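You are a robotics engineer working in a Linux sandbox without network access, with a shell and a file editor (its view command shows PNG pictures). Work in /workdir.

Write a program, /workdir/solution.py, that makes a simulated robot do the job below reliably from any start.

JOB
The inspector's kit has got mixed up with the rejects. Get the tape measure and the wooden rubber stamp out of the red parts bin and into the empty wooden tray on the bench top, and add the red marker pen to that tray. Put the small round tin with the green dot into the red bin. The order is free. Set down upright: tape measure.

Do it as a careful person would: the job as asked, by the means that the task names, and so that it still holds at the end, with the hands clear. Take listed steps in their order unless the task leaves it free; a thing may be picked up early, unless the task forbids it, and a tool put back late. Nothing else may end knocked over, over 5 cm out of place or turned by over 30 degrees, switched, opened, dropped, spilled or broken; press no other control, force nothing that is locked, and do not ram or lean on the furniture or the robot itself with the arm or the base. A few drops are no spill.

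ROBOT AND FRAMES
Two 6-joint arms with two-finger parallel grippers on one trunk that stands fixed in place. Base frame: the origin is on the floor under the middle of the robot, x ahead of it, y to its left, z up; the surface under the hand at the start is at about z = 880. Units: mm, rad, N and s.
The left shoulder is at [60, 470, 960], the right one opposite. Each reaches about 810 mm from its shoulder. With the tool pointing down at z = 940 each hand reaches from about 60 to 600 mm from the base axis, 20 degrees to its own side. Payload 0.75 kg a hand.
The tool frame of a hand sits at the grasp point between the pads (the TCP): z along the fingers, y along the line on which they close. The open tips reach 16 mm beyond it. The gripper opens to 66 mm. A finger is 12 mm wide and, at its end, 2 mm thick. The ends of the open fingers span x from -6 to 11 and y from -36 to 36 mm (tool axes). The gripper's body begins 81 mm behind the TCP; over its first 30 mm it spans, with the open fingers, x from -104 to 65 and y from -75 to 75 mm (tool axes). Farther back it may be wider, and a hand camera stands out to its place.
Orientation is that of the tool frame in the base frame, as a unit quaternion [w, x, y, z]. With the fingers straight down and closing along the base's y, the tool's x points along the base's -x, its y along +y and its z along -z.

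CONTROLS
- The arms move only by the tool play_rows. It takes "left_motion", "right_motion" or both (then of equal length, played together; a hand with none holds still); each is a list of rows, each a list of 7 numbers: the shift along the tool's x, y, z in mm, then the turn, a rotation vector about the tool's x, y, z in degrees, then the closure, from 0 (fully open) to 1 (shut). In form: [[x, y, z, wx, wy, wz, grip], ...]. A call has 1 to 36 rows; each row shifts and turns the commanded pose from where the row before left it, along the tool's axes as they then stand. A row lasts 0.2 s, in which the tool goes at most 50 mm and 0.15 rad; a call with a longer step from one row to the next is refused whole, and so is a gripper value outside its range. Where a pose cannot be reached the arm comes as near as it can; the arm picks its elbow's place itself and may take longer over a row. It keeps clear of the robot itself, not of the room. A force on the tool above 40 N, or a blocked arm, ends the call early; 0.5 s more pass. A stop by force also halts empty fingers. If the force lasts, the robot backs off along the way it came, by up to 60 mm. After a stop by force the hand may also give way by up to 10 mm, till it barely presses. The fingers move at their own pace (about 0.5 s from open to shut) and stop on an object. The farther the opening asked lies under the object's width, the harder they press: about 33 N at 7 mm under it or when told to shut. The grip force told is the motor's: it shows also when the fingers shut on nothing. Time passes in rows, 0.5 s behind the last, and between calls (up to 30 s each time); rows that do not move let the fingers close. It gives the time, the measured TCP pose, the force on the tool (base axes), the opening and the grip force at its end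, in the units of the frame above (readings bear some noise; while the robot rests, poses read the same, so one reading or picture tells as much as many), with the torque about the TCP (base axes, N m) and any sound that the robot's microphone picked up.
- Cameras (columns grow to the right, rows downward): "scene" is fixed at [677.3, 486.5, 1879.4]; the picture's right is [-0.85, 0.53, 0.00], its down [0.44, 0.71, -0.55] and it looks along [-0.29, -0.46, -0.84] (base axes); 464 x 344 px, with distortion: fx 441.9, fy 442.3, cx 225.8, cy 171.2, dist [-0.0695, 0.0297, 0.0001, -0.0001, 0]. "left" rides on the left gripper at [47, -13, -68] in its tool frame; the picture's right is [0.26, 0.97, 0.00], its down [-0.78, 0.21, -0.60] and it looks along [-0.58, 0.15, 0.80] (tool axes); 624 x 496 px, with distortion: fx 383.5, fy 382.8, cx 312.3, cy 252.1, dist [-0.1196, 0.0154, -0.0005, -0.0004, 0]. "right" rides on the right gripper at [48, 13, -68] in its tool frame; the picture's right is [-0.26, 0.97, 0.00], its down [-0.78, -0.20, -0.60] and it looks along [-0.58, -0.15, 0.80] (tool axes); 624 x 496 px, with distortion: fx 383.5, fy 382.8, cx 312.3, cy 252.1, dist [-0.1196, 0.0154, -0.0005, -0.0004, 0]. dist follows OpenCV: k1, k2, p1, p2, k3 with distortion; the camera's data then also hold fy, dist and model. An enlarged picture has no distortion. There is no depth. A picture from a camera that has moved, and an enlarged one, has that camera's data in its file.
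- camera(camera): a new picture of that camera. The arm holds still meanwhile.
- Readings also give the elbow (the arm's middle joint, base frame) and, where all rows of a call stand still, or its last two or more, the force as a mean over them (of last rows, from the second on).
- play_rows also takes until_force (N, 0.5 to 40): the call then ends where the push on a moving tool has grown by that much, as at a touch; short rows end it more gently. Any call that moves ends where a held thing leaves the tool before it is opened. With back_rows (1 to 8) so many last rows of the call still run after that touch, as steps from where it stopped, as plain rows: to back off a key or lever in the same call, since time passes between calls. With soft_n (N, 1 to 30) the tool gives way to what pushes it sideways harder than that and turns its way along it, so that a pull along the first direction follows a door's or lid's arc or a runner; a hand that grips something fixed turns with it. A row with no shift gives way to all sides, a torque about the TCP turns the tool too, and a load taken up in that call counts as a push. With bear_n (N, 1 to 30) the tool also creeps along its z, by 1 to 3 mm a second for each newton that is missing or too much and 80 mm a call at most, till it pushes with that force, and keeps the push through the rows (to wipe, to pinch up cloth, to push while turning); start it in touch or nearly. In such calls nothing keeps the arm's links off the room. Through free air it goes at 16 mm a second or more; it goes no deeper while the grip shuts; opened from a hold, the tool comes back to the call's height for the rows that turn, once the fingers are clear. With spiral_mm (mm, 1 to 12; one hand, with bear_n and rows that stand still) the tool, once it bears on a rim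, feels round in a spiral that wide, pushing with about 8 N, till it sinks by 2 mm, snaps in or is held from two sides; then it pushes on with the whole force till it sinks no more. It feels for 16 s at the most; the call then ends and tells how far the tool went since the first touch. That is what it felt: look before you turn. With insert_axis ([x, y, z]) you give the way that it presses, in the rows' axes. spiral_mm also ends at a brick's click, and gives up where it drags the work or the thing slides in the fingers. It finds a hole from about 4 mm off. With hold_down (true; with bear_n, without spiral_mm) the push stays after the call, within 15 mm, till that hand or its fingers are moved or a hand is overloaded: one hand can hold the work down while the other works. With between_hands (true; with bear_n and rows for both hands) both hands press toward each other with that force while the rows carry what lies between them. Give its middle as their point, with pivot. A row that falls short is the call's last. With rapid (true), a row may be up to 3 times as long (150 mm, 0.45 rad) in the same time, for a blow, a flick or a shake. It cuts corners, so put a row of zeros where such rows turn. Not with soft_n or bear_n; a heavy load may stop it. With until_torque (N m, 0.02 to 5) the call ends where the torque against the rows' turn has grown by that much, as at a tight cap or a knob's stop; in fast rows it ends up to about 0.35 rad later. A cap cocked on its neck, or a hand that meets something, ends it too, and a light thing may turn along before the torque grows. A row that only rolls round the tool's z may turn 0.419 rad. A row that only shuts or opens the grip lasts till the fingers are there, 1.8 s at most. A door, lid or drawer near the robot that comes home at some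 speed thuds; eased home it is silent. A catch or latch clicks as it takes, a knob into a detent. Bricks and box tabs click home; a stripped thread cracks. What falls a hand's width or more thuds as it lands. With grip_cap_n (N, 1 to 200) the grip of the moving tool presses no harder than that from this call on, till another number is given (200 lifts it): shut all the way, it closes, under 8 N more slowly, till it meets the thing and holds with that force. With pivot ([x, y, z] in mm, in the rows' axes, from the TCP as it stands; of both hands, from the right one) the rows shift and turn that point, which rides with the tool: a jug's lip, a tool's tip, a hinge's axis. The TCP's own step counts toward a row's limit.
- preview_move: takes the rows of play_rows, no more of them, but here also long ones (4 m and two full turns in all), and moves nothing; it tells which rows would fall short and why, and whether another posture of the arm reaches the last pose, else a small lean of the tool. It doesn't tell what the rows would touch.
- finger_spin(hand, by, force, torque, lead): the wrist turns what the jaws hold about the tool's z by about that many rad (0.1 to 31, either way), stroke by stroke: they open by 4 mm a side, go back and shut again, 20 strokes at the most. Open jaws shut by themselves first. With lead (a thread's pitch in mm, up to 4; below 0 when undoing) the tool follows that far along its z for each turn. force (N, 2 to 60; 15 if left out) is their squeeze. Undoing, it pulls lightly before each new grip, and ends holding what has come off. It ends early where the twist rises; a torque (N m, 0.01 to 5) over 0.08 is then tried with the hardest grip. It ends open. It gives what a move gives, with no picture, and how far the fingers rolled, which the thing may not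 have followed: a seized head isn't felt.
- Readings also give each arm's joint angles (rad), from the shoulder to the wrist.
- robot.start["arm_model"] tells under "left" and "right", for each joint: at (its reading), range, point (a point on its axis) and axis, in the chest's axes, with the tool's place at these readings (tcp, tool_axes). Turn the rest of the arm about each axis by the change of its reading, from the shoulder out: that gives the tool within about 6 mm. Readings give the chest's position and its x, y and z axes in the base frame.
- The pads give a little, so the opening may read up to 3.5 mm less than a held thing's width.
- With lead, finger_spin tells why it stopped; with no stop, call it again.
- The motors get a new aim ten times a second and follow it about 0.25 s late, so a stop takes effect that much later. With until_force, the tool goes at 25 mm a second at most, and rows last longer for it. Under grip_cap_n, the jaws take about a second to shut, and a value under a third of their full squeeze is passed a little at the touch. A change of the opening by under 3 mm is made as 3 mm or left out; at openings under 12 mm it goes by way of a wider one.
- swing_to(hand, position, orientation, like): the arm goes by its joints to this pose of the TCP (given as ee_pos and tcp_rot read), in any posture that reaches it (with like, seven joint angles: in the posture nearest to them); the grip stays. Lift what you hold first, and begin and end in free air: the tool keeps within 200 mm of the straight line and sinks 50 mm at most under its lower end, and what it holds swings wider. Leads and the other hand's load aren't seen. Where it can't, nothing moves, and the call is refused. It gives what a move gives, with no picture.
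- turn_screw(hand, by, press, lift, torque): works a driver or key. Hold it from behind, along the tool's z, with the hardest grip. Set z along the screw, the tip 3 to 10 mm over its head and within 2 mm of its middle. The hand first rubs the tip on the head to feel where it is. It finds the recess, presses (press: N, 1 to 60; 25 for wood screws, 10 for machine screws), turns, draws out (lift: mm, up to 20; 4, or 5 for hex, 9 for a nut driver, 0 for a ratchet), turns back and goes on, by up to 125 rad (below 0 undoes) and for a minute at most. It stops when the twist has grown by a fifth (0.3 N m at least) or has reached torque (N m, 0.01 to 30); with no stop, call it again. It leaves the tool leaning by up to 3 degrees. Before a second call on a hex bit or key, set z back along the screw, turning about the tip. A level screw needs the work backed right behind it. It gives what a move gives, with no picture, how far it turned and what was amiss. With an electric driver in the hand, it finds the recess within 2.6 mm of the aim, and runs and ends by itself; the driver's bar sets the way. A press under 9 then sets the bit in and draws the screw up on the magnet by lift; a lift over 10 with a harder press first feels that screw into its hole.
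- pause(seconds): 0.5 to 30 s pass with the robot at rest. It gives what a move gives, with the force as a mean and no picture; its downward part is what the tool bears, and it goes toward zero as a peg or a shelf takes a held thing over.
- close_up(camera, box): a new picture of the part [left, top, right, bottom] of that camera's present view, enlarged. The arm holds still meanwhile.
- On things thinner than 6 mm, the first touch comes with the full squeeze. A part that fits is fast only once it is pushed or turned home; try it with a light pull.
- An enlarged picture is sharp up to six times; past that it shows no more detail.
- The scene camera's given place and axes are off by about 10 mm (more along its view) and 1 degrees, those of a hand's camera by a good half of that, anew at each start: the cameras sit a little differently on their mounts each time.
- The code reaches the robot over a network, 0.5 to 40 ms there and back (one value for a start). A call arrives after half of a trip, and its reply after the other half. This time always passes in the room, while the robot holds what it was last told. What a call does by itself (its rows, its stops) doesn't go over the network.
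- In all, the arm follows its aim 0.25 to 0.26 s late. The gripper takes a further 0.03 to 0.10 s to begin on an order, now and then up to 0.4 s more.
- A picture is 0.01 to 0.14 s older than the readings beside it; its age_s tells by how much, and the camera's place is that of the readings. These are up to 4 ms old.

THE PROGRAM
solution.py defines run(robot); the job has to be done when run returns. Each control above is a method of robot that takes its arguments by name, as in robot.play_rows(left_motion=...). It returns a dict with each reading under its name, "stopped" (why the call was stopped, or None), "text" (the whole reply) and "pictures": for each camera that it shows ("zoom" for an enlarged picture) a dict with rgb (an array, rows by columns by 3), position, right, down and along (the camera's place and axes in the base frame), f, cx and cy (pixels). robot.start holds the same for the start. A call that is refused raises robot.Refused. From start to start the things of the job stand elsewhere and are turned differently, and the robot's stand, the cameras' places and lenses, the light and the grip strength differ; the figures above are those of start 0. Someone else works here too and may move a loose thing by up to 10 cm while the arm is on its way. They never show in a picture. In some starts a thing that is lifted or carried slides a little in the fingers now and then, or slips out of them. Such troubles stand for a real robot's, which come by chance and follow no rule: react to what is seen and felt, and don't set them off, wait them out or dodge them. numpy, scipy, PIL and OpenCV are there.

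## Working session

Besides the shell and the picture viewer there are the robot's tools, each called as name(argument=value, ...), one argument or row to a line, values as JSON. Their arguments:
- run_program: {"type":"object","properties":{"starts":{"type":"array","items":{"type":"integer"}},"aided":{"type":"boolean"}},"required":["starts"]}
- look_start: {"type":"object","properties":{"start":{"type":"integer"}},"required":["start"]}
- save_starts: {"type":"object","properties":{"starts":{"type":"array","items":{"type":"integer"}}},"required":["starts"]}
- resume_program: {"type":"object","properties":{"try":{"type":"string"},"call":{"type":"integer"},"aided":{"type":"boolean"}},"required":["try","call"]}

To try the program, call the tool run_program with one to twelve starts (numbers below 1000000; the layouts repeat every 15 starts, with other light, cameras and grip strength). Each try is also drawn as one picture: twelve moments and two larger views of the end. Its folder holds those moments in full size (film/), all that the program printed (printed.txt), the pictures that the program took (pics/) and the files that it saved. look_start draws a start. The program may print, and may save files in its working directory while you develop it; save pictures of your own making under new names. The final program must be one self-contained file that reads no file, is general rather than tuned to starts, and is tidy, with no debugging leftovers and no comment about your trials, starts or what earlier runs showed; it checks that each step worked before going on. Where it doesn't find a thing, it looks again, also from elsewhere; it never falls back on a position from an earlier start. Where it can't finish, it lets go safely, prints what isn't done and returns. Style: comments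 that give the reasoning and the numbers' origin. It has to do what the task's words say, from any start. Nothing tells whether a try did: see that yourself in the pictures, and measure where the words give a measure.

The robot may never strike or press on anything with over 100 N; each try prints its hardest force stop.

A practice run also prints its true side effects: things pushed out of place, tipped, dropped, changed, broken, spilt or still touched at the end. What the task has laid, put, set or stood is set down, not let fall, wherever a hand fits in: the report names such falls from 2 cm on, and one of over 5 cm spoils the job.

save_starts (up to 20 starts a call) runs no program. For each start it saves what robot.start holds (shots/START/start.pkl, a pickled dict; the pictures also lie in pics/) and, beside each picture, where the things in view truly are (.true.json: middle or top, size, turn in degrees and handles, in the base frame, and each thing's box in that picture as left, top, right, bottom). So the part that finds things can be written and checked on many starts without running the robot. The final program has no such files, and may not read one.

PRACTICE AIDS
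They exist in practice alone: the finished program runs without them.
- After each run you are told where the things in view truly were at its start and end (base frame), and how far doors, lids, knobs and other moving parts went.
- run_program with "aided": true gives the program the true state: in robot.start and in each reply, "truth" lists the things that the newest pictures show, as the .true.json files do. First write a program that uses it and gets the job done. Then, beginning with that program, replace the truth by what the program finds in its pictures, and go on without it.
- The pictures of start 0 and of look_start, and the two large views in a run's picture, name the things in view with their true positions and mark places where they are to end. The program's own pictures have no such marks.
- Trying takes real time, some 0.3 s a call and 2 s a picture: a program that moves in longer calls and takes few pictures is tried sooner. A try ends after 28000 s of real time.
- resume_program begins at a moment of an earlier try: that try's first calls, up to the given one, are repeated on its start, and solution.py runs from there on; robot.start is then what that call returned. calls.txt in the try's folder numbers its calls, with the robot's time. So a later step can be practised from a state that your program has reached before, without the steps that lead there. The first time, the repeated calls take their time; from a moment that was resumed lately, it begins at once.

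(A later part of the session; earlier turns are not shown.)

```bash
cd /workdir; cat src/30_view.py src/35_find.py
```

```text
# ---------------------------------------------------------------------------------- pictures

class View:
    """One picture, undistorted and white-balanced, with its camera's pose and colour maps."""

    def __init__(self, picture, grey=None):
        self.told = pose(Rotation.from_matrix(np.stack(
            [picture["right"], picture["down"], picture["along"]], 1)).as_matrix(),
            picture["position"])
        self.camera = self.told
        self.f, self.centre = picture["f"], np.array([picture["cx"], picture["cy"]], float)
        rgb = picture["rgb"]
        height, width = rgb.shape[:2]
        self.valid = np.ones((height, width), bool)
        if picture.get("dist") is not None:
            border = int(0.07 * width)  # room for the corners that the lens has pulled in
            lens = np.array([[self.f, 0, self.centre[0]],
                             [0, picture["fy"], self.centre[1]], [0, 0, 1]])
            self.centre += border
            ideal = np.array([[self.f, 0, self.centre[0]], [0, self.f, self.centre[1]], [0, 0, 1]])
            x, y = cv2.initUndistortRectifyMap(
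                lens, np.array(picture["dist"], float), None, ideal,
                (width + 2 * border, height + 2 * border), cv2.CV_32FC1)
            rgb = cv2.remap(rgb, x, y, cv2.INTER_LINEAR, borderMode=cv2.BORDER_REPLICATE)
            self.valid = (x > 1) & (y > 1) & (x < width - 2) & (y < height - 2)
        self.free = self.valid  # pixels that the hand's own fingers do not cover
        rgb = cv2.GaussianBlur(rgb.astype(np.float32), (0, 0), 0.8)
        self.grey = self.bench_grey(rgb) if grey is None else grey
        self.rgb = (rgb * (140 / self.grey)).astype(np.float32)
        self.maps = self.colour_maps()

    def bench_grey(self, rgb):
        """The colour of the grey bench, which is the brighter half of what has little colour."""
        pixels = rgb[self.valid][::7]
        tint = np.linalg.norm(np.diff(np.log(pixels + 4), axis=1), axis=1)
        pixels = pixels[(tint < 0.25) & (pixels[:, 1] > 50)]
        return np.median(pixels[pixels[:, 1] >= np.percentile(pixels[:, 1], 40)], axis=0)

    def colour_maps(self):
        """How much each pixel is of each colour, 0 to 1. The hand's shadow takes up to two thirds
        of the light, so hues are ratios of channels and brightness is relative to the ground
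        around. The limits lie between the values measured on the things and on their grounds."""
        log = np.log(self.rgb + 3)
        rg, gb = log[..., 0] - log[..., 1], log[..., 1] - log[..., 2]
        value = self.rgb.max(2)
        lit = ramp(value, 12, 24)
        red = ramp(rg - 0.9 * np.maximum(gb, 0), 0.08, 0.35) * lit
        wood = ramp(gb, 0.12, 0.3) * ramp(rg, 0.04, 0.13) * ramp(gb - 0.6 * rg, -0.03, 0.1) * lit
        coarse = cv2.medianBlur(np.minimum(value[::6, ::6], 190).astype(np.uint8), 5)
        ground = cv2.morphologyEx(coarse, cv2.MORPH_CLOSE, np.ones((35, 35)))
        relative = value / cv2.resize(cv2.blur(ground, (7, 7)) + 1.0, value.shape[::-1])
        return {
            "red": red, "wood": wood,
            "blue": ramp(-gb, 0.15, 0.35) * ramp(-rg, -0.25, -0.05) * lit,
            "green": ramp(-rg, 0.05, 0.15) * ramp(gb, -0.02, 0.05) * lit,
            "plain": np.minimum(ramp(np.hypot(rg, gb), 0.45, 0.25), 1 - wood),
            "dim": ramp(relative, 0.7, 0.5),
            "dark": ramp(relative, 0.35, 0.23),
            "black": ramp(value, 85, 25),  # the fingers, which are never in the hand's shadow
        }

    def in_camera(self, points):
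        return (points - self.camera[:3, 3]) @ self.camera[:3, :3]

    def project(self, points):
        local = self.in_camera(points)
        return local[..., :2] / np.maximum(local[..., 2:], 1) * self.f + self.centre

    def at_height(self, pixel, z):
        ray = self.camera[:3, :3] @ np.r_[(pixel - self.centre) / self.f, 1]
        return self.camera[:3, 3] + ray * (z - self.camera[2, 3]) / min(ray[2], -1e-3)

    def sample(self, image, pixels):
        """The image's values at an array of places; 0 outside the picture."""
        if pixels.size == 0:
            return np.zeros(pixels.shape[:-1], np.float32)
        rows = pixels.reshape(len(pixels), -1, 2).astype(np.float32)
        values = cv2.remap(np.asarray(image, np.float32), rows, None, cv2.INTER_LINEAR)
        return values.reshape(pixels.shape[:-1])

    def silhouette(self, corners, near=12.0):
        """The corners that outline a convex body, after cutting it off just before the lens."""
        depth = self.in_camera(corners)[:, 2]
        front = depth > near
        if not front.any():
            return None
        i, j = np.nonzero(front[:, None] & ~front)
        share = ((depth[i] - near) / (depth[i] - depth[j]))[:, None]
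        corners = np.vstack([corners[front], corners[i] + share * (corners[j] - corners[i])])
        order = cv2.convexHull(self.project(corners).astype(np.float32), returnPoints=False)
        return corners[order[:, 0]]

    def mask(self, bodies, grow=0):
        mask = np.zeros(self.valid.shape, np.uint8)
        for rim in map(self.silhouette, bodies):
            if rim is not None:
                cv2.fillPoly(mask, [np.round(self.project(rim) * 8).astype(np.int32)], 1, shift=3)
        return cv2.dilate(mask, np.ones((2 * grow + 1,) * 2, np.uint8)) > 0

    def depth_of(self, solids, frame):
        """For each pixel, how far along the view the solids begin."""
        depth = np.full(self.valid.shape, 1e4, np.float32)
        eye = inv(frame) @ self.camera
        for solid in solids:
            v, u = np.nonzero(self.mask([apply(frame, solid.corners)]))
            height = solid.planes[:, :3] @ eye[:3, 3] + solid.planes[:, 3]
            facing = height > 0
            if len(u) and facing.any():
                rays = np.c_[(np.c_[u, v] - self.centre) / self.f, np.ones(len(u))]
                slope = rays @ (solid.planes[facing, :3] @ eye[:3, :3]).T
                entry = (height[facing] / np.maximum(-slope, 1e-6)).max(1)
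                farthest = self.in_camera(apply(frame, solid.corners))[:, 2].max()
                depth[v, u] = np.minimum(depth[v, u], np.minimum(entry, farthest))
        return depth

    def outline(self, bodies, spacing=7):
        """Points on the joint outline of convex bodies, and its outward normals in pixels."""
        points, normals = [np.zeros((0, 3))], [np.zeros((0, 2))]
        for rim in map(self.silhouette, bodies):
            if rim is None:
                continue
            pixels, depth = self.project(rim), self.in_camera(rim)[:, 2]
            sides = np.roll(pixels, -1, 0) - pixels
            lengths = np.linalg.norm(sides, axis=1)
            starts = np.r_[0, np.cumsum(lengths)]
            along = np.arange(spacing / 2, starts[-1], max(spacing, starts[-1] / 2000))
            i = np.searchsorted(starts, along, "right") - 1
            j = (i + 1) % len(rim)
            t = (along - starts[i]) / lengths[i]
            t = t * depth[i] / (t * depth[i] + (1 - t) * depth[j])  # even in the picture
            points.append(rim[i] + t[:, None] * (rim[j] - rim[i]))
            normals.append(sides[i][:, ::-1] * [1, -1] / lengths[i, None])
        points, normals = np.vstack(points), np.vstack(normals)
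        pixels = self.project(points)
        keep = ((self.sample(self.free, pixels) > 0.9)
                & (self.sample(self.mask(bodies), pixels + 2.5 * normals) < 0.1))
        return points[keep], normals[keep]

    def match(self, bodies, inside, outside, level, reach):
        """Pairs points of the bodies' outline with the step from inside to outside that lies
        within reach pixels of each. The step's exact place is where level falls fastest."""
        points, normals = self.outline(bodies)
        pixels = self.project(points)
        shifts = np.arange(-reach, reach + 1)

        def along(image, offsets):
            return self.sample(image, pixels[:, None] + offsets[..., None] * normals[:, None])

        def fall(image):  # mean of the 4 pixels before each shift less that of the 4 behind
            line = along(image, np.arange(-reach - 4, reach + 5)[None])
            return sum(line[:, k:k + len(shifts)] * np.sign(4 - k) / 4 for k in range(9))

        strength = np.minimum(fall(inside), -fall(outside))
        best = np.argmax(strength * (1 - 0.4 * (shifts / reach) ** 2), axis=1)
        offset, fine = shifts[best].astype(float), np.arange(-3, 3.1, 0.5)
        for _ in range(2):
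            drop = np.maximum(-np.diff(along(level, offset[:, None] + fine), axis=1), 0) ** 2
            offset += np.clip(drop @ (fine[1:] - 0.25) / (drop.sum(1) + 1e-6), -1.5, 1.5)
        good = strength[np.arange(len(best)), best] > 0.4
        return points[good], normals[good], (pixels + offset[:, None] * normals)[good]


def robust_fit(misfit, x, prior, information, scale):
    """Gauss-Newton steps on misfits in pixels, with Cauchy weights and a Gaussian prior.
    Neighbouring outline points share their errors, so each counts as if 3 pixels unsure.
    Returns the estimate and its information matrix."""
    for _ in range(3):
        error = misfit(x)
        jacobian = np.stack([(misfit(x + 1e-4 * unit) - error) / 1e-4
                             for unit in np.eye(len(x))], 1)
        weighted = jacobian.T / (1 + (error / scale) ** 2) / max(3, scale) ** 2
        total = information + weighted @ jacobian
        x = x - np.linalg.solve(total, weighted @ error + information @ (x - prior))
    return x, total


def fit_mount(view, mount, gap):
    """The hand camera's true pose in the tool frame, from the outline of the black fingers.
    Returns it with the number of outline points that fit to a pixel."""
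    x, black = np.zeros(6), view.maps["black"]
    information = np.diag(np.array([7, 4, 7, 0.007, 0.007, 0.007]) ** -2.0)

    def misfit(x):
        view.camera = pose(rot(x[3:]) @ mount[:3, :3], mount[:3, 3] + x[:3])
        return ((view.project(points) - found) * normals).sum(1)

    view.camera = mount
    for reach in (70, 60, 50, 40, 25, 15, 8, 4):
        matched = view.match(finger_corners(gap, -30), black * view.valid,
                             (1 - black) * view.valid, -view.rgb[..., 1], reach)
        points, normals, found = (a[matched[0][:, 2] > -22] for a in matched)  # not the cut end
        x, _ = robust_fit(misfit, x, np.zeros(6), information, max(reach / 5, 0.7))
        support = int((np.abs(misfit(x)) < 1).sum())
    return view.camera, support


# ----------------------------------------------------------------------------- finding things

def bodies_of(name, frame):
    return [apply(frame, solid.corners) for solid in SHAPES[name]]


def middle_of(name, frame):
    return apply(frame, MIDDLES[name][None])[0]


def evidence_for(view, name, poses, anchor):
    """For each of the thing's colours, how far each pixel speaks for (up to 1) or against (down
    to -1) such a part being there. What the known ground shows anyway says nothing for it."""
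    m = view.maps
    others = {other: view.mask(bodies_of(other, frame), 2)
              for other, frame in poses.items() if other != name}
    nowhere = np.zeros_like(view.valid)
    in_bin, in_tray = others.pop("bin", nowhere), others.pop("tray", nowhere)
    taken = np.any([nowhere, *others.values()], axis=0)
    colours = dict.fromkeys(solid.colour for solid in SHAPES[name])
    if name in LANDMARKS:
        return {colour: (2 * m[colour] - 1) * ~(taken | in_bin) for colour in colours}
    contained = in_bin | in_tray
    bench = view.mask([apply(anchor, box((BENCH_FRONT, 150), (-800, 500), [0]))])
    taken |= ~(contained | bench & ~view.mask([apply(anchor, EQUIPMENT[0].corners)]))
    plain, dark, blue = m["plain"], m["dark"], m["blue"]
    foreign = np.where(contained, 2 * plain - 1, plain - 1)  # grey says nothing on the bench
    case = 2 * np.max([dark * (1 - m["wood"] / 2), blue, plain * np.maximum(m["dim"], contained)],
                      axis=0) - 1
    evidence = {
        "case": case - blue / 2,
        "face": case / 2 + blue,
        "knob": 2 * np.maximum(dark, 0.7 * plain * contained) - 1 - 2 * blue,
        "block": np.minimum(2 * np.maximum(m["wood"], plain * in_bin) - 1, ~in_tray | in_bin),
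        "cap": np.minimum(2 * m["red"] - 1, ~in_bin),
        "barrel": foreign + (1 - m["dim"]) * plain / 4 - dark,
        "dot": 2 * m["green"] - 1,
        "metal": foreign - m["green"],
    }
    return {colour: np.clip(evidence[colour], -1, ~taken) for colour in colours}


class Matcher:
    """Scores poses of a thing by painting its parts over the evidence in a window that reaches
    span mm beyond the given poses. The window has 200 cells along its longer side at the most."""

    def __init__(self, view, name, evidence, frames, span, hidden):
        self.view = view
        self.corners = np.vstack([solid.corners for solid in SHAPES[name]])
        self.splits = np.cumsum([len(solid.corners) for solid in SHAPES[name]])[:-1]
        self.labels = [2 + list(evidence).index(solid.colour) for solid in SHAPES[name]]
        pixels = view.project(apply(np.array(frames), self.corners)).reshape(-1, 2)
        margin = span * view.f / max(view.in_camera(middle_of(name, frames[0]))[2], 60) + 10
        size = np.array(view.valid.shape[::-1])
        self.origin = np.clip(pixels.min(0) - margin, -size / 2, size)
        extent = np.clip(pixels.max(0) + margin, self.origin + 20, 1.5 * size) - self.origin
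        self.scale = min(200 / extent.max(), 1.5)
        # Layer 0 is unpainted, layer 1 a halo round the thing, where its main colour must end.
        main = next(iter(evidence.values()))
        layers = [0 * main, -np.maximum(main, 0), *evidence.values(), np.ones(main.shape)]
        *layers, self.seen = [
            cv2.warpAffine((layer * (view.free & ~hidden)).astype(np.float32),
                           np.c_[np.eye(2), -self.origin] * self.scale,
                           tuple((extent * self.scale).astype(int))) for layer in layers]
        self.layers = np.array(layers).reshape(len(layers), -1)
        self.cells = np.arange(self.seen.size)

    def paint(self, frame):
        """The layer that each cell shows."""
        points = apply(frame, self.corners)
        depths = np.split(self.view.in_camera(points)[:, 2], self.splits)
        rims = []
        for part, depth in zip(np.split(points, self.splits), depths):
            part = part if depth.min() > 12 else self.view.silhouette(part)
            pixels = -np.ones((1, 2)) * 999 if part is None else self.view.project(part)
            rims.append(cv2.convexHull(((pixels - self.origin) * self.scale * 8).astype(np.int32)))
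        label = np.zeros(self.seen.shape, np.uint8)
        cv2.polylines(label, rims, True, 1, thickness=9, shift=3)
        for k in np.argsort([-depth.mean() for depth in depths]):
            cv2.fillConvexPoly(label, rims[k], self.labels[k], shift=3)
        return label.ravel()

    def score(self, frame):
        """The evidence for a pose, summed over the picture's pixels."""
        return self.layers[self.paint(frame), self.cells].sum() / self.scale ** 2

    def climb(self, frame, moves, step):
        """The best pose that is reached by the moves, each a function of pose and step."""
        best = self.score(frame)
        for _ in range(8):
            before = best
            for move in moves:
                for tried in (move(frame, step), move(frame, -step)):
                    score = self.score(tried)
                    if score > best:
                        frame, best = tried, score
                        break
            if best == before:
                break
        return best, frame

    def search(self, frames, moves, step, finest=0.5):
        """Climbs from several poses in ever finer steps, dropping the worse half each time."""
        while True:
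            climbed = sorted((self.climb(frame, moves, step) for frame in frames),
                             key=lambda result: -result[0])
            frames, step = [frame for _, frame in climbed[:(len(climbed) + 1) // 2]], step / 2
            if step < finest:
                return climbed[0]

    def judge(self, frame):
        """Whether the evidence bears a pose out, and what share of the main colour is in sight."""
        label = self.paint(frame)
        sums, seen, cells = (np.bincount(label, weights, len(self.layers)) for weights in (
            self.layers[label, self.cells], self.seen.ravel(), None))
        halo, main = sums[1:3] / (seen[1:3] + 1)
        rest = sums[3:].sum() / (seen[3:].sum() + 1)
        self.means = np.array([halo, main, rest])
        return main > 0.15 and rest > -0.25 and halo > -0.35, seen[2] / (cells[2] + 1)
```

```bash
cd /workdir; cat src/40_world.py
```

```text
# ------------------------------------------------------------------------------- world model

# An arm's errors: six joint offsets, the base's shift, the tool's shift and turn. Their spreads
# were measured against the bin and tray; the drift lets the fit follow what this model omits.
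ARM_SPREAD = np.repeat([0.012, 0.04, 3.0, 0.7, 0.005], 3)
DRIFT = np.r_[np.tile(np.repeat([0, 0, 0, 0.15, 0.0005], 3), 2), np.tile([0.3, 0.3, 0.002], 2)]
SLOTS = {"left": slice(0, 15), "right": slice(15, 30), "bin": slice(30, 33), "tray": slice(33, 36)}


def told_pose(readings, hand):
    w, x, y, z = readings[hand + "_tcp_rot"]
    return pose(Rotation.from_quat([x, y, z, w]).as_matrix(), readings[hand + "_ee_pos"])


class World:
    """A Kalman filter over the arms' errors and the landmarks, and the things' last poses."""

    def __init__(self, start):
        self.state = np.zeros(36)
        self.covariance = np.diag(np.r_[ARM_SPREAD, ARM_SPREAD, np.ones(6)] ** 2)
        self.poses = {}
        self.lost = {}  # the last poses of things that were then not seen there
        self.bin_to_anchor = np.eye(4)
        self.told_mounts = {hand: inv(told_pose(start, hand)) @ View(start["pictures"][hand]).told
                            for hand in HANDS}
        self.mounts, self.greys = {}, {}

    @property
    def anchor(self):
        """Where the bin stood at first, which places the bench's edge and the equipment."""
        return self.poses["bin"] @ self.bin_to_anchor if "bin" in self.poses else None

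    def supposing(self, name, frame):
        """The world as it would be with a thing moved."""
        world = copy(self)
        world.poses = {**self.poses, name: frame}
        return world

    def lose(self, name):
        if name in self.poses:
            self.lost[name] = self.poses.pop(name)

    def settle(self, name, frame):
        """Sets a pose. What lies in a container goes along with it."""
        for other in LABELS:
            if other in self.poses and self.container_of(self.poses[other][:3, 3]) == name:
                self.poses[other] = frame @ inv(self.poses[name]) @ self.poses[other]
        self.poses[name] = frame
        self.lost.pop(name, None)

    def true_tool(self, hand, told, state=None):
        error = (self.state if state is None else state)[SLOTS[hand]]
        return (pose(place=error[6:9]) @ forward(hand, inverse(hand, told)[0] + error[:6])
                @ pose(rot(error[12:]), error[9:12]))

    def told_tool(self, hand, true):
        error = self.state[SLOTS[hand]]
        bare = pose(place=-error[6:9]) @ true @ inv(pose(rot(error[12:]), error[9:12]))
        return forward(hand, inverse(hand, bare)[0] - error[:6])

    def camera(self, view, state=None):
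        told = view.told @ inv(self.told_mounts[view.hand])
        return self.true_tool(view.hand, told, state) @ self.mounts[view.hand]

    def landmark(self, name, state):
        x, y, yaw = state[SLOTS[name]]
        return flat_pose(x, y, BENCH_Z, yaw)

    def container_of(self, point):
        for name in LANDMARKS:
            if name in self.poses:
                local = apply(inv(self.poses[name]), point[None])[0]
                if (np.abs(local[:2]) < INSIDE[name]).all():
                    return name
        return None

    def resting(self, name, frame):
        """The pose, moved up or down on to what lies under it."""
        if name in LANDMARKS:
            return frame
        floor = BENCH_Z + FLOORS.get(self.container_of(middle_of(name, frame)), 0)
        return raised(frame, floor - np.vstack(bodies_of(name, frame))[:, 2].min())

    def observe(self, hand, picture, gap, load):
        """Turns a hand camera's picture into a calibrated view, and learns from it. The load is
        the bodies that the hand holds, in the tool frame."""
        view = View(picture, self.greys.get(hand))
        view.hand = hand
        if hand not in self.mounts:
            mount, support = fit_mount(view, self.told_mounts[hand], gap)
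            self.mounts[hand], self.greys[hand] = mount, view.grey
            self.support = support
        view.camera = self.mounts[hand]
        view.free = view.valid & ~view.mask(finger_corners(gap, -55), 4) & ~view.mask(load, 30)
        view.camera = self.camera(view)
        self.covariance += np.diag(DRIFT ** 2)
        for name in LANDMARKS:
            self.check_landmark(view, name)
        self.calibrate(view)
        return view

    def spread(self, view):
        """How unsure it is, in pixels, where the landmarks show in the view."""
        def pixels(state):
            view.camera = self.camera(view, state)
            return np.concatenate([view.project(self.landmark(name, state)[:3, 3] + [0, 0, 30])
                                   for name in names])

        names = [name for name in LANDMARKS if name in self.poses
                 and (view.mask(bodies_of(name, self.poses[name])) & view.free).sum() > 2000]
        if not names:
            return 0.0
        moved = np.array([pixels(self.state + column)
                          for column in np.linalg.cholesky(self.covariance).T * 0.01])
        return 100 * np.linalg.norm(moved - pixels(self.state), axis=0).max()

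    def check_landmark(self, view, name):
        """Looks for a landmark that is not known yet, or follows one that has been moved."""
        known = self.poses.get(name)
        if known is None:
            frame = self.find(view, name)
        elif self.spread(view) < 6:
            matcher = self.matcher(view, name, [known], 110)
            score, frame = matcher.search([known], self.slides(name), 24)
            area = (view.mask(bodies_of(name, frame)) & view.free).sum()
            gain = score - matcher.score(known)
            self.gain = (gain, area)
            if gain < 1500 + 0.05 * area or not matcher.judge(frame)[0]:
                frame = None
        else:
            frame = None
        if frame is not None:
            slot = SLOTS[name]
            self.state[slot] = [*frame[:2, 3], yaw_of(frame)]
            self.covariance[slot], self.covariance[:, slot] = 0, 0
            self.covariance[slot, slot] = np.diag([15, 15, 0.1]) ** 2
            if name == "bin" and known is not None:
                self.bin_to_anchor = inv(frame) @ self.anchor
            self.settle(name, frame)

    def calibrate(self, view):
        """Fits the state to the outlines of the bin and tray, from coarse to fine."""
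        def misfit(state):
            view.camera = self.camera(view, state)
            return np.concatenate([
                ((view.project(apply(self.landmark(name, state), points)) - found) * normals).sum(1)
                for name, (points, normals, found) in matches.items()])

        names = [name for name in LANDMARKS if name in self.poses]
        red, wood, rgb = view.maps["red"], view.maps["wood"], view.rgb
        clear = view.free & ~view.mask([body for name, frame in self.poses.items()
                                        if name in LABELS for body in bodies_of(name, frame)], 3)
        steps = {"bin": (red * clear, (1 - red) * clear, rgb[..., 0] - rgb[..., 1]),
                 "tray": (wood * clear, (1 - wood) * (1 - red) * ramp(rgb.max(2), 35, 55) * clear,
                          rgb[..., 0] - rgb[..., 2])}
        prior, information = self.state, np.linalg.inv(self.covariance)
        widest = 4 + 3 * self.spread(view)
        for reach in [r for r in (60, 45, 30, 20, 13, 8, 5, 4) if r < 1.6 * widest and names]:
            view.camera, matches = self.camera(view), {}
            for name in names:
                points, normals, found = view.match(bodies_of(name, self.poses[name]),
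                                                    *steps[name], reach)
                matches[name] = apply(inv(self.poses[name]), points), normals, found
            self.state, total = robust_fit(misfit, self.state, prior, information,
                                           max(reach / 5, 1.0))
            self.covariance = np.linalg.inv(total)
            for name in names:
                self.settle(name, self.landmark(name, self.state))
            self.fit = misfit(self.state)
        view.camera = self.camera(view)

    def matcher(self, view, name, frames, span, evidence=None):
        """A matcher that leaves out the pixels where something known stands in front."""
        hidden, depth = np.zeros_like(view.valid), view.in_camera(middle_of(name, frames[0]))[2]
        for other, frame in self.poses.items():
            if other != name and name not in LANDMARKS:
                walls = SHAPES[other][other in LANDMARKS:]  # a floor hides nothing
                hidden |= view.depth_of(walls, frame) < depth
        evidence = evidence or evidence_for(view, name, self.poses, self.anchor)
        return Matcher(view, name, evidence, frames, span, hidden)

    def slides(self, name, turning=True):
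        """The ways in which a resting thing can move: along x, along y, round its main part."""
        def shift(direction):
            return lambda frame, step: self.resting(name, pose(place=step * direction) @ frame)

        def turn(frame, step):
            pivot = pose(place=apply(frame, SHAPES[name][0].corners).mean(0))
            return self.resting(name, pivot @ flat_pose(0, 0, 0, step / 70) @ inv(pivot) @ frame)

        return [shift(np.array([1, 0, 0])), shift(np.array([0, 1, 0])), turn][:3 if turning else 2]

    def sight(self, view, name):
        """Updates a thing's pose from a view, and tells whether the view shows the thing.
        A thing whose place is in plain sight and empty counts as lost until it is found."""
        if name in LANDMARKS or self.anchor is None:
            return name in self.poses
        if name in self.poses:
            known = self.poses[name]
            matcher = self.matcher(view, name, [known], 25)
            # The tin is round, and the stamp's block does not show against the tray's wood.
            blind = name == "tin" or name == "stamp" and self.container_of(known[:3, 3]) == "tray"
            _, frame = matcher.search([known], self.slides(name, not blind), 8)
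            good, share = matcher.judge(frame)
            self.notes.append((name, 'track', frame[:2, 3].round(), good, round(share, 2), matcher.means.round(2)))
            if good and share > 0.25:
                self.poses[name] = frame
                return True
            if matcher.judge(known)[1] < 0.6:
                return False
            self.lose(name)
        frame = self.find(view, name)
        if frame is not None:
            self.settle(name, frame)
        return frame is not None

    def find(self, view, name):
        """The thing's pose, if it shows anywhere on the bench in this view."""
        evidence = evidence_for(view, name, self.poses, self.anchor)
        blobs = cv2.morphologyEx(((evidence[SHAPES[name][0].colour] > 0.3) & view.free).astype(np.uint8),
                                 cv2.MORPH_OPEN, np.ones((9, 9) if name in LANDMARKS else (3, 3)))
        _, _, stats, centres = cv2.connectedComponentsWithStats(blobs)
        main = SHAPES[name][0].corners.mean(0)
        results = []
        for k in 1 + np.argsort(-stats[1:, cv2.CC_STAT_AREA])[:5]:
            point = view.at_height(centres[k], BENCH_Z + (60 if name == "bin" else main[2]))
            if stats[k, cv2.CC_STAT_AREA] < (3000 if name in LANDMARKS else 30) \
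                    or not (150 < point[0] < 620 and abs(point[1]) < 620):
                continue
            yaws = np.arange(0, 2 * np.pi, np.pi / 6)[:{"tin": 1, "tray": 6, "stamp": 6}.get(name)]
            frames = [self.resting(name, flat_pose(*point[:2], BENCH_Z, yaw)
                                   @ pose(place=-main * [1, 1, 0])) for yaw in yaws]
            step = 32 if name in LANDMARKS else 8
            matcher = self.matcher(view, name, frames, 3 * step, evidence)
            score, frame = matcher.search(frames, self.slides(name), step, 2)
            if score > 0:
                matcher = self.matcher(view, name, [frame], step, evidence)
                score, frame = matcher.search([frame], self.slides(name), 4)
            good, share = matcher.judge(frame)
            self.notes.append((name, frame[:2, 3].round(), round(score), good, round(share, 2), matcher.means.round(2)))
            if name == "tape":  # shadows are dark too, but have no blue
                good &= view.maps["blue"][view.mask(bodies_of(name, frame))].sum() > 0.02 * score
            if good and share > 0.45:
                results.append((score, frame))
        return max(results, key=lambda result: result[0])[1] if results else None

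    notes = []
```

```bash
cd /workdir; cat src/50_plan.py
```

```text
# ---------------------------------------------------------------------------------- planning

ALL_ROUND = np.radians(np.arange(0, 360, 15))
LEANS = np.radians(np.arange(-45, 30, 5))  # beyond +25 degrees the thing is out of the picture
# For each thing: its width between the pads, where the pads' middle goes, the hand's turns on it.
# Tall things are held above their middle, so that they hang upright; on flat ones the tips stay
# some 3 mm off the ground.
GRIPS = {
    "tape": (32.0, (-2, 0, 49), (0, np.pi)),
    "stamp": (26.6, (0, 0, 58), ALL_ROUND),
    "pen": (16.0, (3, 0, 8), (0, np.pi)),
    "tin": (52.0, (0, 0, 7.5), ALL_ROUND),
}
GOALS = {"pen": "tray", "stamp": "tray", "tape": "tray", "tin": "bin"}
# The flat pen goes in before the tall things stand in the way, and the bin is empty when the tin
# comes. Within a stage the order is planned.
STAGES = (("pen",), ("tape", "stamp"), ("tin",))
# Preferred spots in the containers (y toward the left arm), which leave room for the others.
SPOTS = {"pen": (0, -38), "tape": (-50, 28), "stamp": (50, 28), "tin": (0, 0)}
SHELLS = {name: np.vstack([solid.shell(9) for solid in SHAPES[name]]) for name in GRIPS}
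LEAST_ROOM, AMPLE_ROOM = 4.0, 16.0  # the calibrated hand is within about 2 mm of its aim
HOVER = 55.0  # above a grasp, this keeps the tips over every thing's top
RELAY_COST = 12.0  # a second grasp is worth as much as having 14 mm less room
Move = namedtuple("Move", "cost name hand grasp spot")


def release_gap(name):
    return min(GRIPS[name][0] + 16, FULL_GAP)


def crowding(room):
    return np.where(room < LEAST_ROOM, np.inf, (np.maximum(AMPLE_ROOM - room, 0) / 4) ** 2)


def strain(hand, tools):
    """A cost that keeps the arm off its limits and the fingers near the vertical."""
    q, reach = inverse(hand, tools)
    cost = (3 * (1 + tools[..., 2, 2]) + (np.maximum(reach - 560, 0) / 25) ** 2
            + (np.maximum(np.abs(q[..., 5]) - 2.5, 0) / 0.3) ** 2 + 0.05 * np.abs(q[..., 5]))
    return np.where(reachable(hand, tools), cost, np.inf)


class Planner:
    """Chooses grasps, set-downs and ways for moving one thing among all the others."""

    CELL, ORIGIN, SIZE = 2.5, np.array([140.0, -680.0, BENCH_Z]), (224, 544, 152)

    def __init__(self, world, name=None):
        """Fills a grid over the bench with the distance to the nearest obstacle, up to 30 mm.
        Floors are left out, as fingertips and things are meant to come close to them."""
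        self.world, self.name = world, name
        self.field = np.full(self.SIZE, 30, np.float32)
        obstacles = [(frame, solid) for other, frame in {**world.lost, **world.poses}.items()
                     if other != name for solid in SHAPES[other][other in LANDMARKS:]]
        if world.anchor is not None:
            obstacles += [(world.anchor, solid) for solid in EQUIPMENT]
        for frame, solid in obstacles:
            corners = apply(frame, solid.corners)
            low, high = self.cell(corners.min(0) - 30), self.cell(corners.max(0) + 30) + 1
            x, y, z = np.ix_(*(start + self.CELL * np.arange(a, b)
                               for start, a, b in zip(self.ORIGIN, low, high)))
            gap = reduce(np.maximum, (np.float32(a * x + b * y) + np.float32(c * z + d)
                                      for a, b, c, d in solid.planes @ inv(frame)))
            part = self.field[tuple(map(slice, low, high))]
            np.minimum(part, gap, out=part)

    def cell(self, points):
        cells = ((points - self.ORIGIN) / self.CELL + 0.5).astype(np.int32)
        return np.clip(cells, 0, np.array(self.SIZE) - 1)

    def room(self, frames, points):
        """For each frame, how far the points that ride with it stay from all obstacles."""
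        return np.concatenate([
            self.field[tuple(self.cell(apply(batch, points)).T)].min(0)
            for batch in np.split(frames, range(200, len(frames), 200))])

    def hand_room(self, tools, gap):
        above_floors = apply(tools, HAND_BODY)[..., 2].min(-1) - BENCH_Z - FLOORS["tray"]
        return np.minimum(self.room(tools, hand_points(gap)), above_floors)

    def shaft_room(self, tools, gap):
        """The hand's room on its way straight down to the poses."""
        return np.min([self.hand_room(raised(tools, h), gap) for h in (0, 25, 50)], axis=0)

    def grasps(self):
        """Tool poses in the thing's frame."""
        _, point, yaws = GRIPS[self.name]
        yaw, lean = combinations(yaws, LEANS)
        return pointing_down(point, yaw, lean) @ pose(place=-PAD)

    def container_spots(self):
        """Upright poses inside the thing's container, with their costs."""
        goal = GOALS[self.name]
        container = self.world.poses[goal]
        if (SHOULDER["left"] - container[:3, 3]) @ container[:3, 1] < 0:
            container = container @ flat_pose(0, 0, 0, np.pi)
        x, y, yaw = combinations(np.arange(-90, 91, 15), np.arange(-48, 49, 8), ALL_ROUND)
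        local = flat_pose(x, y, FLOORS[goal], yaw)
        corners = apply(local, np.vstack(bodies_of(self.name, np.eye(4))))
        inside = (np.abs(corners[..., :2]).max(1) < np.array(INSIDE[goal]) - LEAST_ROOM).all(1)
        spots, yaw = container @ local[inside], yaw[inside]
        cost = np.linalg.norm((local[inside, :2, 3] - SPOTS[self.name]) * [1, 2], axis=1) / 40
        cost += np.sin(yaw) ** 2 * {"pen": 10, "tape": 3, "stamp": 1, "tin": 0}[self.name]
        if self.name == "tape":  # lengthwise on a single rib of the tray it would lean
            cost[np.abs(np.cos(yaw)) < 0.3] = np.inf
        # The tray may overhang the bench, and must not be pressed down out there.
        cost[(inv(self.world.anchor) @ spots)[:, 0, 3] < BENCH_FRONT + 15] = np.inf
        return spots, cost

    def bench_spots(self):
        """Poses on the open bench, with costs that keep them near both arms and off the edge."""
        x, y, yaw = combinations(np.arange(BENCH_FRONT + 35, 100, 15), np.arange(-400, 200, 15),
                                 ALL_ROUND)
        local = flat_pose(x, y, 0, yaw)
        margin = apply(local, np.vstack(bodies_of(self.name, np.eye(4))))[..., 0].min(1) - BENCH_FRONT
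        spots = self.world.anchor @ local
        far = np.max([np.linalg.norm(spots[:, :3, 3] - s, axis=1) for s in SHOULDER.values()], 0)
        free = (margin > 15) & (far < 660)
        free[free] = [self.world.container_of(spot[:3, 3]) is None for spot in spots[free]]
        cost = np.maximum(far - 560, 0) / 20 + (np.maximum(45 - margin, 0) / 12) ** 2
        if self.name in ("tape", "pen"):  # either hand can lean only along their length
            cost += 4 * np.cos(yaw_of(spots)) ** 2
        return spots[free], cost[free]

    def best_set_down(self, hand, grasps, costs, spots, spot_costs):
        """The cheapest pair of a grasp and a spot, as (cost, grasp, spot)."""
        spot_costs = spot_costs + crowding(self.room(spots, SHELLS[self.name]))
        spots, spot_costs = spots[spot_costs < np.inf], spot_costs[spot_costs < np.inf]
        i, j = combinations(np.flatnonzero(costs < np.inf), np.arange(len(spots)))
        tools = spots[j] @ grasps[i]
        base = costs[i] + spot_costs[j] + strain(hand, tools)
        bound = base.copy()
        fit = bound < np.inf
        bound[fit] += crowding(self.room(tools[fit], HAND_BODY[::30]))  # quick and too lenient
        order, best = np.argsort(bound), (np.inf, None, None)
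        for batch in np.split(order, range(50, len(order), 50)):
            if not len(batch) or bound[batch[0]] >= best[0]:
                break
            total = base[batch] + crowding(self.hand_room(tools[batch], release_gap(self.name)))
            if total.min() < best[0]:
                k = batch[total.argmin()]
                best = total.min(), grasps[i[k]], spots[j[k]]
        return best

    def best_move(self, frame, spots, spot_costs):
        """The hand, the grasp and the spot that serve best to move the thing from a pose."""
        moves = [Move(np.inf, self.name, None, None, None)]
        grasps = self.grasps()
        tools = frame @ grasps
        for hand in HANDS:
            costs = strain(hand, tools)
            fit = costs < np.inf
            if fit.any():
                costs[fit] += crowding(self.shaft_room(tools[fit], FULL_GAP))
                by_lean = costs.reshape(-1, len(LEANS))  # the best few turns for each lean will do
                by_lean[by_lean > np.sort(by_lean, 0)[:1 if self.name == "tin" else 3][-1]] = np.inf
                cost, grasp, spot = self.best_set_down(hand, grasps, costs, spots, spot_costs)
                moves.append(Move(cost, self.name, hand, grasp, spot))
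        return min(moves, key=lambda move: move.cost)

    def best_route(self):
        """The cost and the moves that take the thing home: directly, or by way of the bench,
        where the other hand takes it over."""
        frame, homes = self.world.poses[self.name], self.container_spots()
        direct = self.best_move(frame, *homes)
        if direct.cost > RELAY_COST:
            first = self.best_move(frame, *self.bench_spots())
            if first.cost + RELAY_COST < direct.cost:
                second = self.best_move(first.spot, *homes)
                cost = first.cost + RELAY_COST + second.cost
                if cost < direct.cost:
                    return cost, [first, second]
        return direct.cost, [direct] if direct.cost < np.inf else []

    def way(self, hand, start, end, load):
        """Legs from start to end: up, across and down, as low as leaves 22 mm of room. The load
        is the points, in the tool frame, of the fingers and of what they hold."""
        best = (-np.inf, None)
        lowest = max(start[2, 3], end[2, 3])
        for extra, pull in zip(*combinations(np.arange(0, max(1210 - lowest, 1), 20), (0, 100))):
            top = [within_reach(hand, raised(tool, lowest + extra - tool[2, 3]))
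                   for tool in (start, end)]
            across = path_between(hand, *top)
            if pull:  # a bow toward the robot, away from the tall equipment
                via = within_reach(hand, pose(place=(-pull, 0, 0)) @ across[len(across) // 2])
                across = path_between(hand, top[0], via) + path_between(hand, via, top[1])
            room = self.room(np.array(top[:1] + across), load).min()
            if room > best[0]:
                best = room, [top[0], across, end]
            if room >= 22:
                break
        return best[1]




def next_move(world, names):
    """The first move of the cheapest order for these things; None if none can be moved."""
    best = (np.inf, [None])
    for order in permutations(names):
        supposed, total, moves = world, 0.0, []
        for name in order:
            cost, route = Planner(supposed, name).best_route()
            total, moves = total + min(cost, 1000), moves + route
            if route:
                supposed = supposed.supposing(name, route[-1].spot)
        if moves and total < best[0]:
            best = total, moves
    return best[1][0]
```

```bash
cd /workdir; cat src/60_arm.py src/70_job.py
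```

```text
# -------------------------------------------------------------------------------------- arms

# How far a joint trails its command, fitted to the readings: half its dead band, and what each
# mm of the wrist's overhang adds to the shoulder's dead band and to its sag.
SLACK = np.array([0.002, 0.006, 0.005, 0.002, 0.002, 0.002])
SLACK_PER_MM, SAG_PER_MM = np.outer([2.3e-5, -7e-5], [0, 1, 0, 0, 0, 0])


class Setback(Exception):
    """A step did not work out; the thing has to be looked at and planned for anew."""


class Arm:
    """Moves one hand to true poses, making up for its reading errors, sag and friction."""

    def __init__(self, robot, world, hand):
        self.robot, self.world, self.hand = robot, world, hand
        self.readings = robot.start
        self.aim = self.told  # the commanded pose, from which rows go on
        self.heading = np.zeros(6)  # the way in which each joint went last
        self.offset = np.zeros(6)  # what the joints trail by, beyond the model
        self.offset -= self.lead(self.joints(self.told))
        self.opening = self.gap
        self.carrying = None  # the move whose thing is between the fingers

    @property
    def told(self):
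        return told_pose(self.readings, self.hand)

    @property
    def tool(self):
        return self.world.true_tool(self.hand, self.told)

    @property
    def gap(self):
        return self.readings[self.hand + "_finger_gap"]

    def joints(self, told):
        return inverse(self.hand, told)[0]

    def lead(self, q):
        """How far the command has to be ahead of these joint angles."""
        overhang = (about(1, q[1]) @ UPPER_ARM)[0] + FOREARM * np.sin(q[1] + q[2])
        return (self.offset + SAG_PER_MM * overhang
                + self.heading * (SLACK + SLACK_PER_MM * overhang))

    def play(self, steps):
        """Plays pose steps as rows, and tells why the robot stopped them, if it did."""
        grip = float(np.clip(1 - self.opening / FULL_GAP, 0, 1))
        rows = [[*step[:3, 3].tolist(), *np.degrees(rotvec(step[:3, :3])).tolist(), grip]
                for step in steps]
        for first in range(0, len(rows), 36):
            self.readings = self.robot.play_rows(**{self.hand + "_motion": rows[first:first + 36]})
            if self.readings["stopped"]:
                self.aim = self.told
                return self.readings["stopped"]
        return None

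    def steps_along(self, path):
        """The steps of the command that take the joints through true poses."""
        q, steps = self.joints(self.told), []
        for tool in path:
            q, before = self.joints(self.world.told_tool(self.hand, tool)), q
            self.heading = np.where(np.abs(q - before) > 0.001, np.sign(q - before), self.heading)
            aims = [self.joints(self.aim), q + self.lead(q)]
            end = forward(self.hand, aims[1])
            count = int(max(distance(self.aim, end) / 42, angle_between(self.aim, end) / 0.14)) + 1
            for joints in np.linspace(*aims, count + 1)[1:]:
                aim = forward(self.hand, joints)
                steps.append(inv(self.aim) @ aim)
                self.aim = aim
        return steps + [np.eye(4)]

    def follow(self, path, touching=False):
        """Goes through true poses. With the arm stretched, friction alone reads as up to 36 N
        and may trip the robot's stop at 40 N, so there a stopped move is taken up again."""
        for _ in range(2 if touching else 6):
            stopped = self.play(self.steps_along(path))
            self.check_load()
            q, reach = inverse(self.hand, self.told)
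            if not stopped or reach < 560:
                break
            path = path[np.linalg.norm(self.joints(np.array(path)) - self.joints(self.tool),
                                       axis=1).argmin():]
        if not touching:  # in touch, a lag tells nothing about the joints
            if stopped:
                raise Setback(stopped)
            self.offset += self.joints(self.aim) - q - self.lead(q)

    def check_load(self):
        move = self.carrying
        if move and self.gap < GRIPS[move.name][0] / 3:
            self.carrying = None
            self.world.lost[move.name] = self.world.resting(move.name, self.tool @ inv(move.grasp))
            raise Setback(f"the {LABELS[move.name]} slipped out of the fingers")

    def set_opening(self, opening):
        self.opening, tool = opening, self.tool
        if self.play([np.eye(4)] * 2):  # a stop halts the fingers and lets the arm sag
            self.follow([tool, tool], touching=True)

    def move(self, goal, step=25.0, within=None, tries=4):
        """A straight move; with within, it is corrected until the hand is that near the goal."""
        goal = within_reach(self.hand, goal)
        self.follow(path_between(self.hand, self.tool, goal, step))
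        for _ in range(tries if within else 0):
            if distance(self.tool, goal) < within and angle_between(self.tool, goal) < 0.02:
                break
            self.follow([goal])

    def travel(self, goal, planner, within=None):
        """Goes to the goal over whatever stands between."""
        load = hand_points(self.gap)
        if self.carrying:
            load = np.vstack([load, apply(inv(self.carrying.grasp), SHELLS[self.carrying.name])])
        top, across, end = planner.way(self.hand, self.tool, within_reach(self.hand, goal), load)
        if distance(self.tool, top) > 5:
            self.move(top, 15, within=6)
        self.follow(across)
        self.move(end, 15, within)

    def touch_down(self, goal, deepest=21):
        """Lowers the load by feel. The force reading is too rough for that, but the arm is soft
        (about 1.5 N a mm): the load stands when the hand stays behind its command."""
        self.follow(path_between(self.hand, self.tool, raised(goal, 3), 5), touching=True)
        for depth in range(0, deepest, 3):
            before = self.tool[2, 3]
            self.follow([raised(goal, -depth)], touching=True)
            if self.tool[2, 3] > max(before - 1, goal[2, 3] - depth + 2.5):
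                break

    def look(self):
        picture = self.robot.camera(camera=self.hand)["pictures"][self.hand]
        load = bodies_of(self.carrying.name, inv(self.carrying.grasp)) if self.carrying else []
        return self.world.observe(self.hand, picture, self.gap, load)


# --------------------------------------------------------------------------------------- job

def outlook(x, y, z, degrees, lean=0.0):
    return pointing_down((x, y, z), np.radians(degrees), np.radians(lean))


def outlook_over(frame):
    """The hand and its pose that bring a place into the open upper part of the picture."""
    x, y = frame[:2, 3]
    hand = "left" if y > 0 else "right"
    return hand, outlook(np.clip(x - 80, 260, 420), np.clip(y + 20 * np.sign(y), -480, 480), 1135, 0)


# Each hand waits before its own shoulder and looks across the bench, above all but the frame.
PARKED = {"left": outlook(320, 430, 1150, -75), "right": outlook(320, -450, 1150, 75)}
TRIES = 6  # grasps for one thing


class Job:
    def __init__(self, robot):
        self.world = World(robot.start)
        self.arms = {hand: Arm(robot, self.world, hand) for hand in HANDS}
        self.tries = Counter()

    def park(self, hand):
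        if distance(self.arms[hand].tool, PARKED[hand]) > 60:
            self.arms[hand].travel(PARKED[hand], Planner(self.world))

    def go(self, hand, goal, within=None):
        """Takes a hand somewhere, once the other one is out of its way."""
        self.park("right" if hand == "left" else "left")
        self.arms[hand].travel(goal, Planner(self.world), within)

    def look_from(self, hand, tool):
        """Updates all things from a view there, and returns the names of those that it shows."""
        self.go(hand, tool)
        view = self.arms[hand].look()
        return {name for name in (*LANDMARKS, *GOALS) if self.world.sight(view, name)}

    def outlooks(self, names):
        """Places to look from: over where the things were last, across the bench, down into the
        containers, and then over the rest of the bench."""
        yield from [outlook_over(self.world.lost[name]) for name in names if name in self.world.lost]
        yield from PARKED.items()
        for name in LANDMARKS:
            if name in self.world.poses:
                yield outlook_over(self.world.poses[name])
        for x, y, degrees in ((330, 300, 0), (400, 300, 90), (400, 150, -90), (400, 100, 90)):
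            yield "left", outlook(x, y, 1140, degrees, -10)
            yield "right", outlook(x, -y, 1140, -degrees, -10)

    def survey(self, names, least=0):
        """Looks from one place after another until these things are known; tells if they are."""
        for count, (hand, tool) in enumerate(self.outlooks(names)):
            if count >= least and all(name in self.world.poses for name in names):
                break
            self.look_from(hand, tool)
        return all(name in self.world.poses for name in names)

    def is_home(self, name):
        frame = self.world.poses.get(name)
        return frame is not None and self.world.container_of(middle_of(name, frame)) == GOALS[name]

    def pick(self, move):
        """Homes in on the thing by pictures, and shuts the fingers on it."""
        name, arm, world = move.name, self.arms[move.hand], self.world
        planned = world.poses[name] @ move.grasp
        self.go(move.hand, raised(planned, HOVER), within=3)
        for _ in range(3):
            if not world.sight(arm.look(), name):
                world.lose(name)
                raise Setback(f"the {LABELS[name]} is not where it was")
            tool = world.poses[name] @ move.grasp
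            if (distance(tool, planned) > 20 or angle_between(tool, planned) > 0.35
                    or Planner(world, name).shaft_room(tool[None], FULL_GAP)[0] < LEAST_ROOM):
                raise Setback(f"the {LABELS[name]} lies otherwise than planned for")
            hover = within_reach(move.hand, raised(tool, HOVER))
            if distance(arm.tool, hover) < 5 and angle_between(arm.tool, hover) < 0.08:
                break
            arm.move(hover, 10, within=3)
        arm.move(raised(tool, 14), 8, within=2, tries=3)
        arm.move(tool, 4, within=2, tries=2)
        if world.sight(arm.look(), name) and distance(arm.tool, world.poses[name] @ move.grasp) > 7:
            raise Setback(f"the {LABELS[name]} is not between the fingers")
        arm.set_opening(0)
        world.lose(name)
        if abs(arm.gap - GRIPS[name][0]) > 6:
            raise Setback(f"the fingers missed the {LABELS[name]}")
        del world.lost[name]
        arm.carrying = move

    def spot_for(self, move):
        """The best spot for a thing in the hand: in its container if it is bound for that and
        there is room, else on the bench, else where it came from."""
        planner = Planner(self.world, move.name)
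        choices = [planner.container_spots(), planner.bench_spots()]
        for spots in choices[self.world.container_of(move.spot[:3, 3]) is None:]:
            cost, _, spot = planner.best_set_down(move.hand, move.grasp[None], np.zeros(1), *spots)
            if cost < np.inf:
                return spot
        return None

    def put(self, move, origin):
        """Carries the thing to its spot, checks the spot by a picture, and sets the thing down."""
        name, arm, world = move.name, self.arms[move.hand], self.world
        arm.move(raised(arm.tool, 25), 8)
        arm.look()
        spot = move.spot
        for _ in range(3):
            base = world.container_of(spot[:3, 3]) or "bin"
            before = world.poses[base]
            self.go(move.hand, raised(spot @ move.grasp, 32), within=3)
            arm.look()
            if distance(world.poses[base], before) < 8:
                spot = world.poses[base] @ inv(before) @ spot
                break
            self.look_from(move.hand, raised(arm.tool, 120))  # the container has been moved
            spot = self.spot_for(move)
            spot = origin if spot is None else spot
        arm.move(raised(spot @ move.grasp, 26), 8, within=2.5, tries=3)
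        self.release(arm, spot @ move.grasp)
        view = arm.look()
        for name in list(world.poses):
            world.sight(view, name)

    def release(self, arm, tool, deepest=21):
        """Sets the load down at a tool pose, and draws the fingers up clear of it."""
        move = arm.carrying
        arm.touch_down(tool, deepest)
        self.world.settle(move.name, self.world.resting(move.name, arm.tool @ inv(move.grasp)))
        arm.look()
        arm.carrying = None
        arm.set_opening(release_gap(move.name))
        arm.move(raised(arm.tool, HOVER + 10), 8)
        arm.set_opening(FULL_GAP)

    def recover(self):
        """Frees both hands after a setback. A load is set down, never let fall."""
        for arm in self.arms.values():
            move = arm.carrying
            if move:
                spot = self.spot_for(move)
                try:
                    if spot is not None:
                        self.go(move.hand, raised(spot @ move.grasp, 26), within=3)
                except Setback as setback:
                    print(setback)
            if arm.carrying:
                below = self.world.resting(move.name, arm.tool @ inv(move.grasp))
                self.release(arm, below @ move.grasp)
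            elif arm.opening < FULL_GAP:
                arm.set_opening(FULL_GAP)

    def next_move(self):
        """What to do next, with all things located that can be; None if nothing is left."""
        missing = [name for name in GOALS if name not in self.world.poses and self.tries[name] < TRIES]
        if missing and not self.survey(missing):
            self.tries.update({name: 3 for name in missing if name not in self.world.poses})
        for stage in STAGES:
            move = next_move(self.world, [name for name in stage if name in self.world.poses
                                          and not self.is_home(name) and self.tries[name] < TRIES])
            if move:
                return move
        return None

    def inspect(self):
        """Looks into both containers once more."""
        for name in LANDMARKS:
            self.look_from(*outlook_over(self.world.poses[name]))

    def work(self):
        self.survey([*LANDMARKS, *GOALS], least=4)
        inspected = False
        for _ in range(4 * TRIES + 6):
            if not all(name in self.world.poses for name in LANDMARKS):
                return
            try:
                self.recover()
                move = self.next_move()
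                if move:
                    self.tries[move.name] += 1
                    inspected, origin = False, self.world.poses[move.name]
                    self.pick(move)
                    self.put(move, origin)
                elif inspected:
                    return
                else:
                    self.inspect()
                    inspected = True
            except Setback as setback:
                print(setback)


def run(robot):
    job = Job(robot)
    job.work()
    job.recover()
    for hand in HANDS:
        job.park(hand)
    for name, goal in GOALS.items():
        if not job.is_home(name):
            print(f"Not done: the {LABELS[name]} was not seen in the {goal}.")
```

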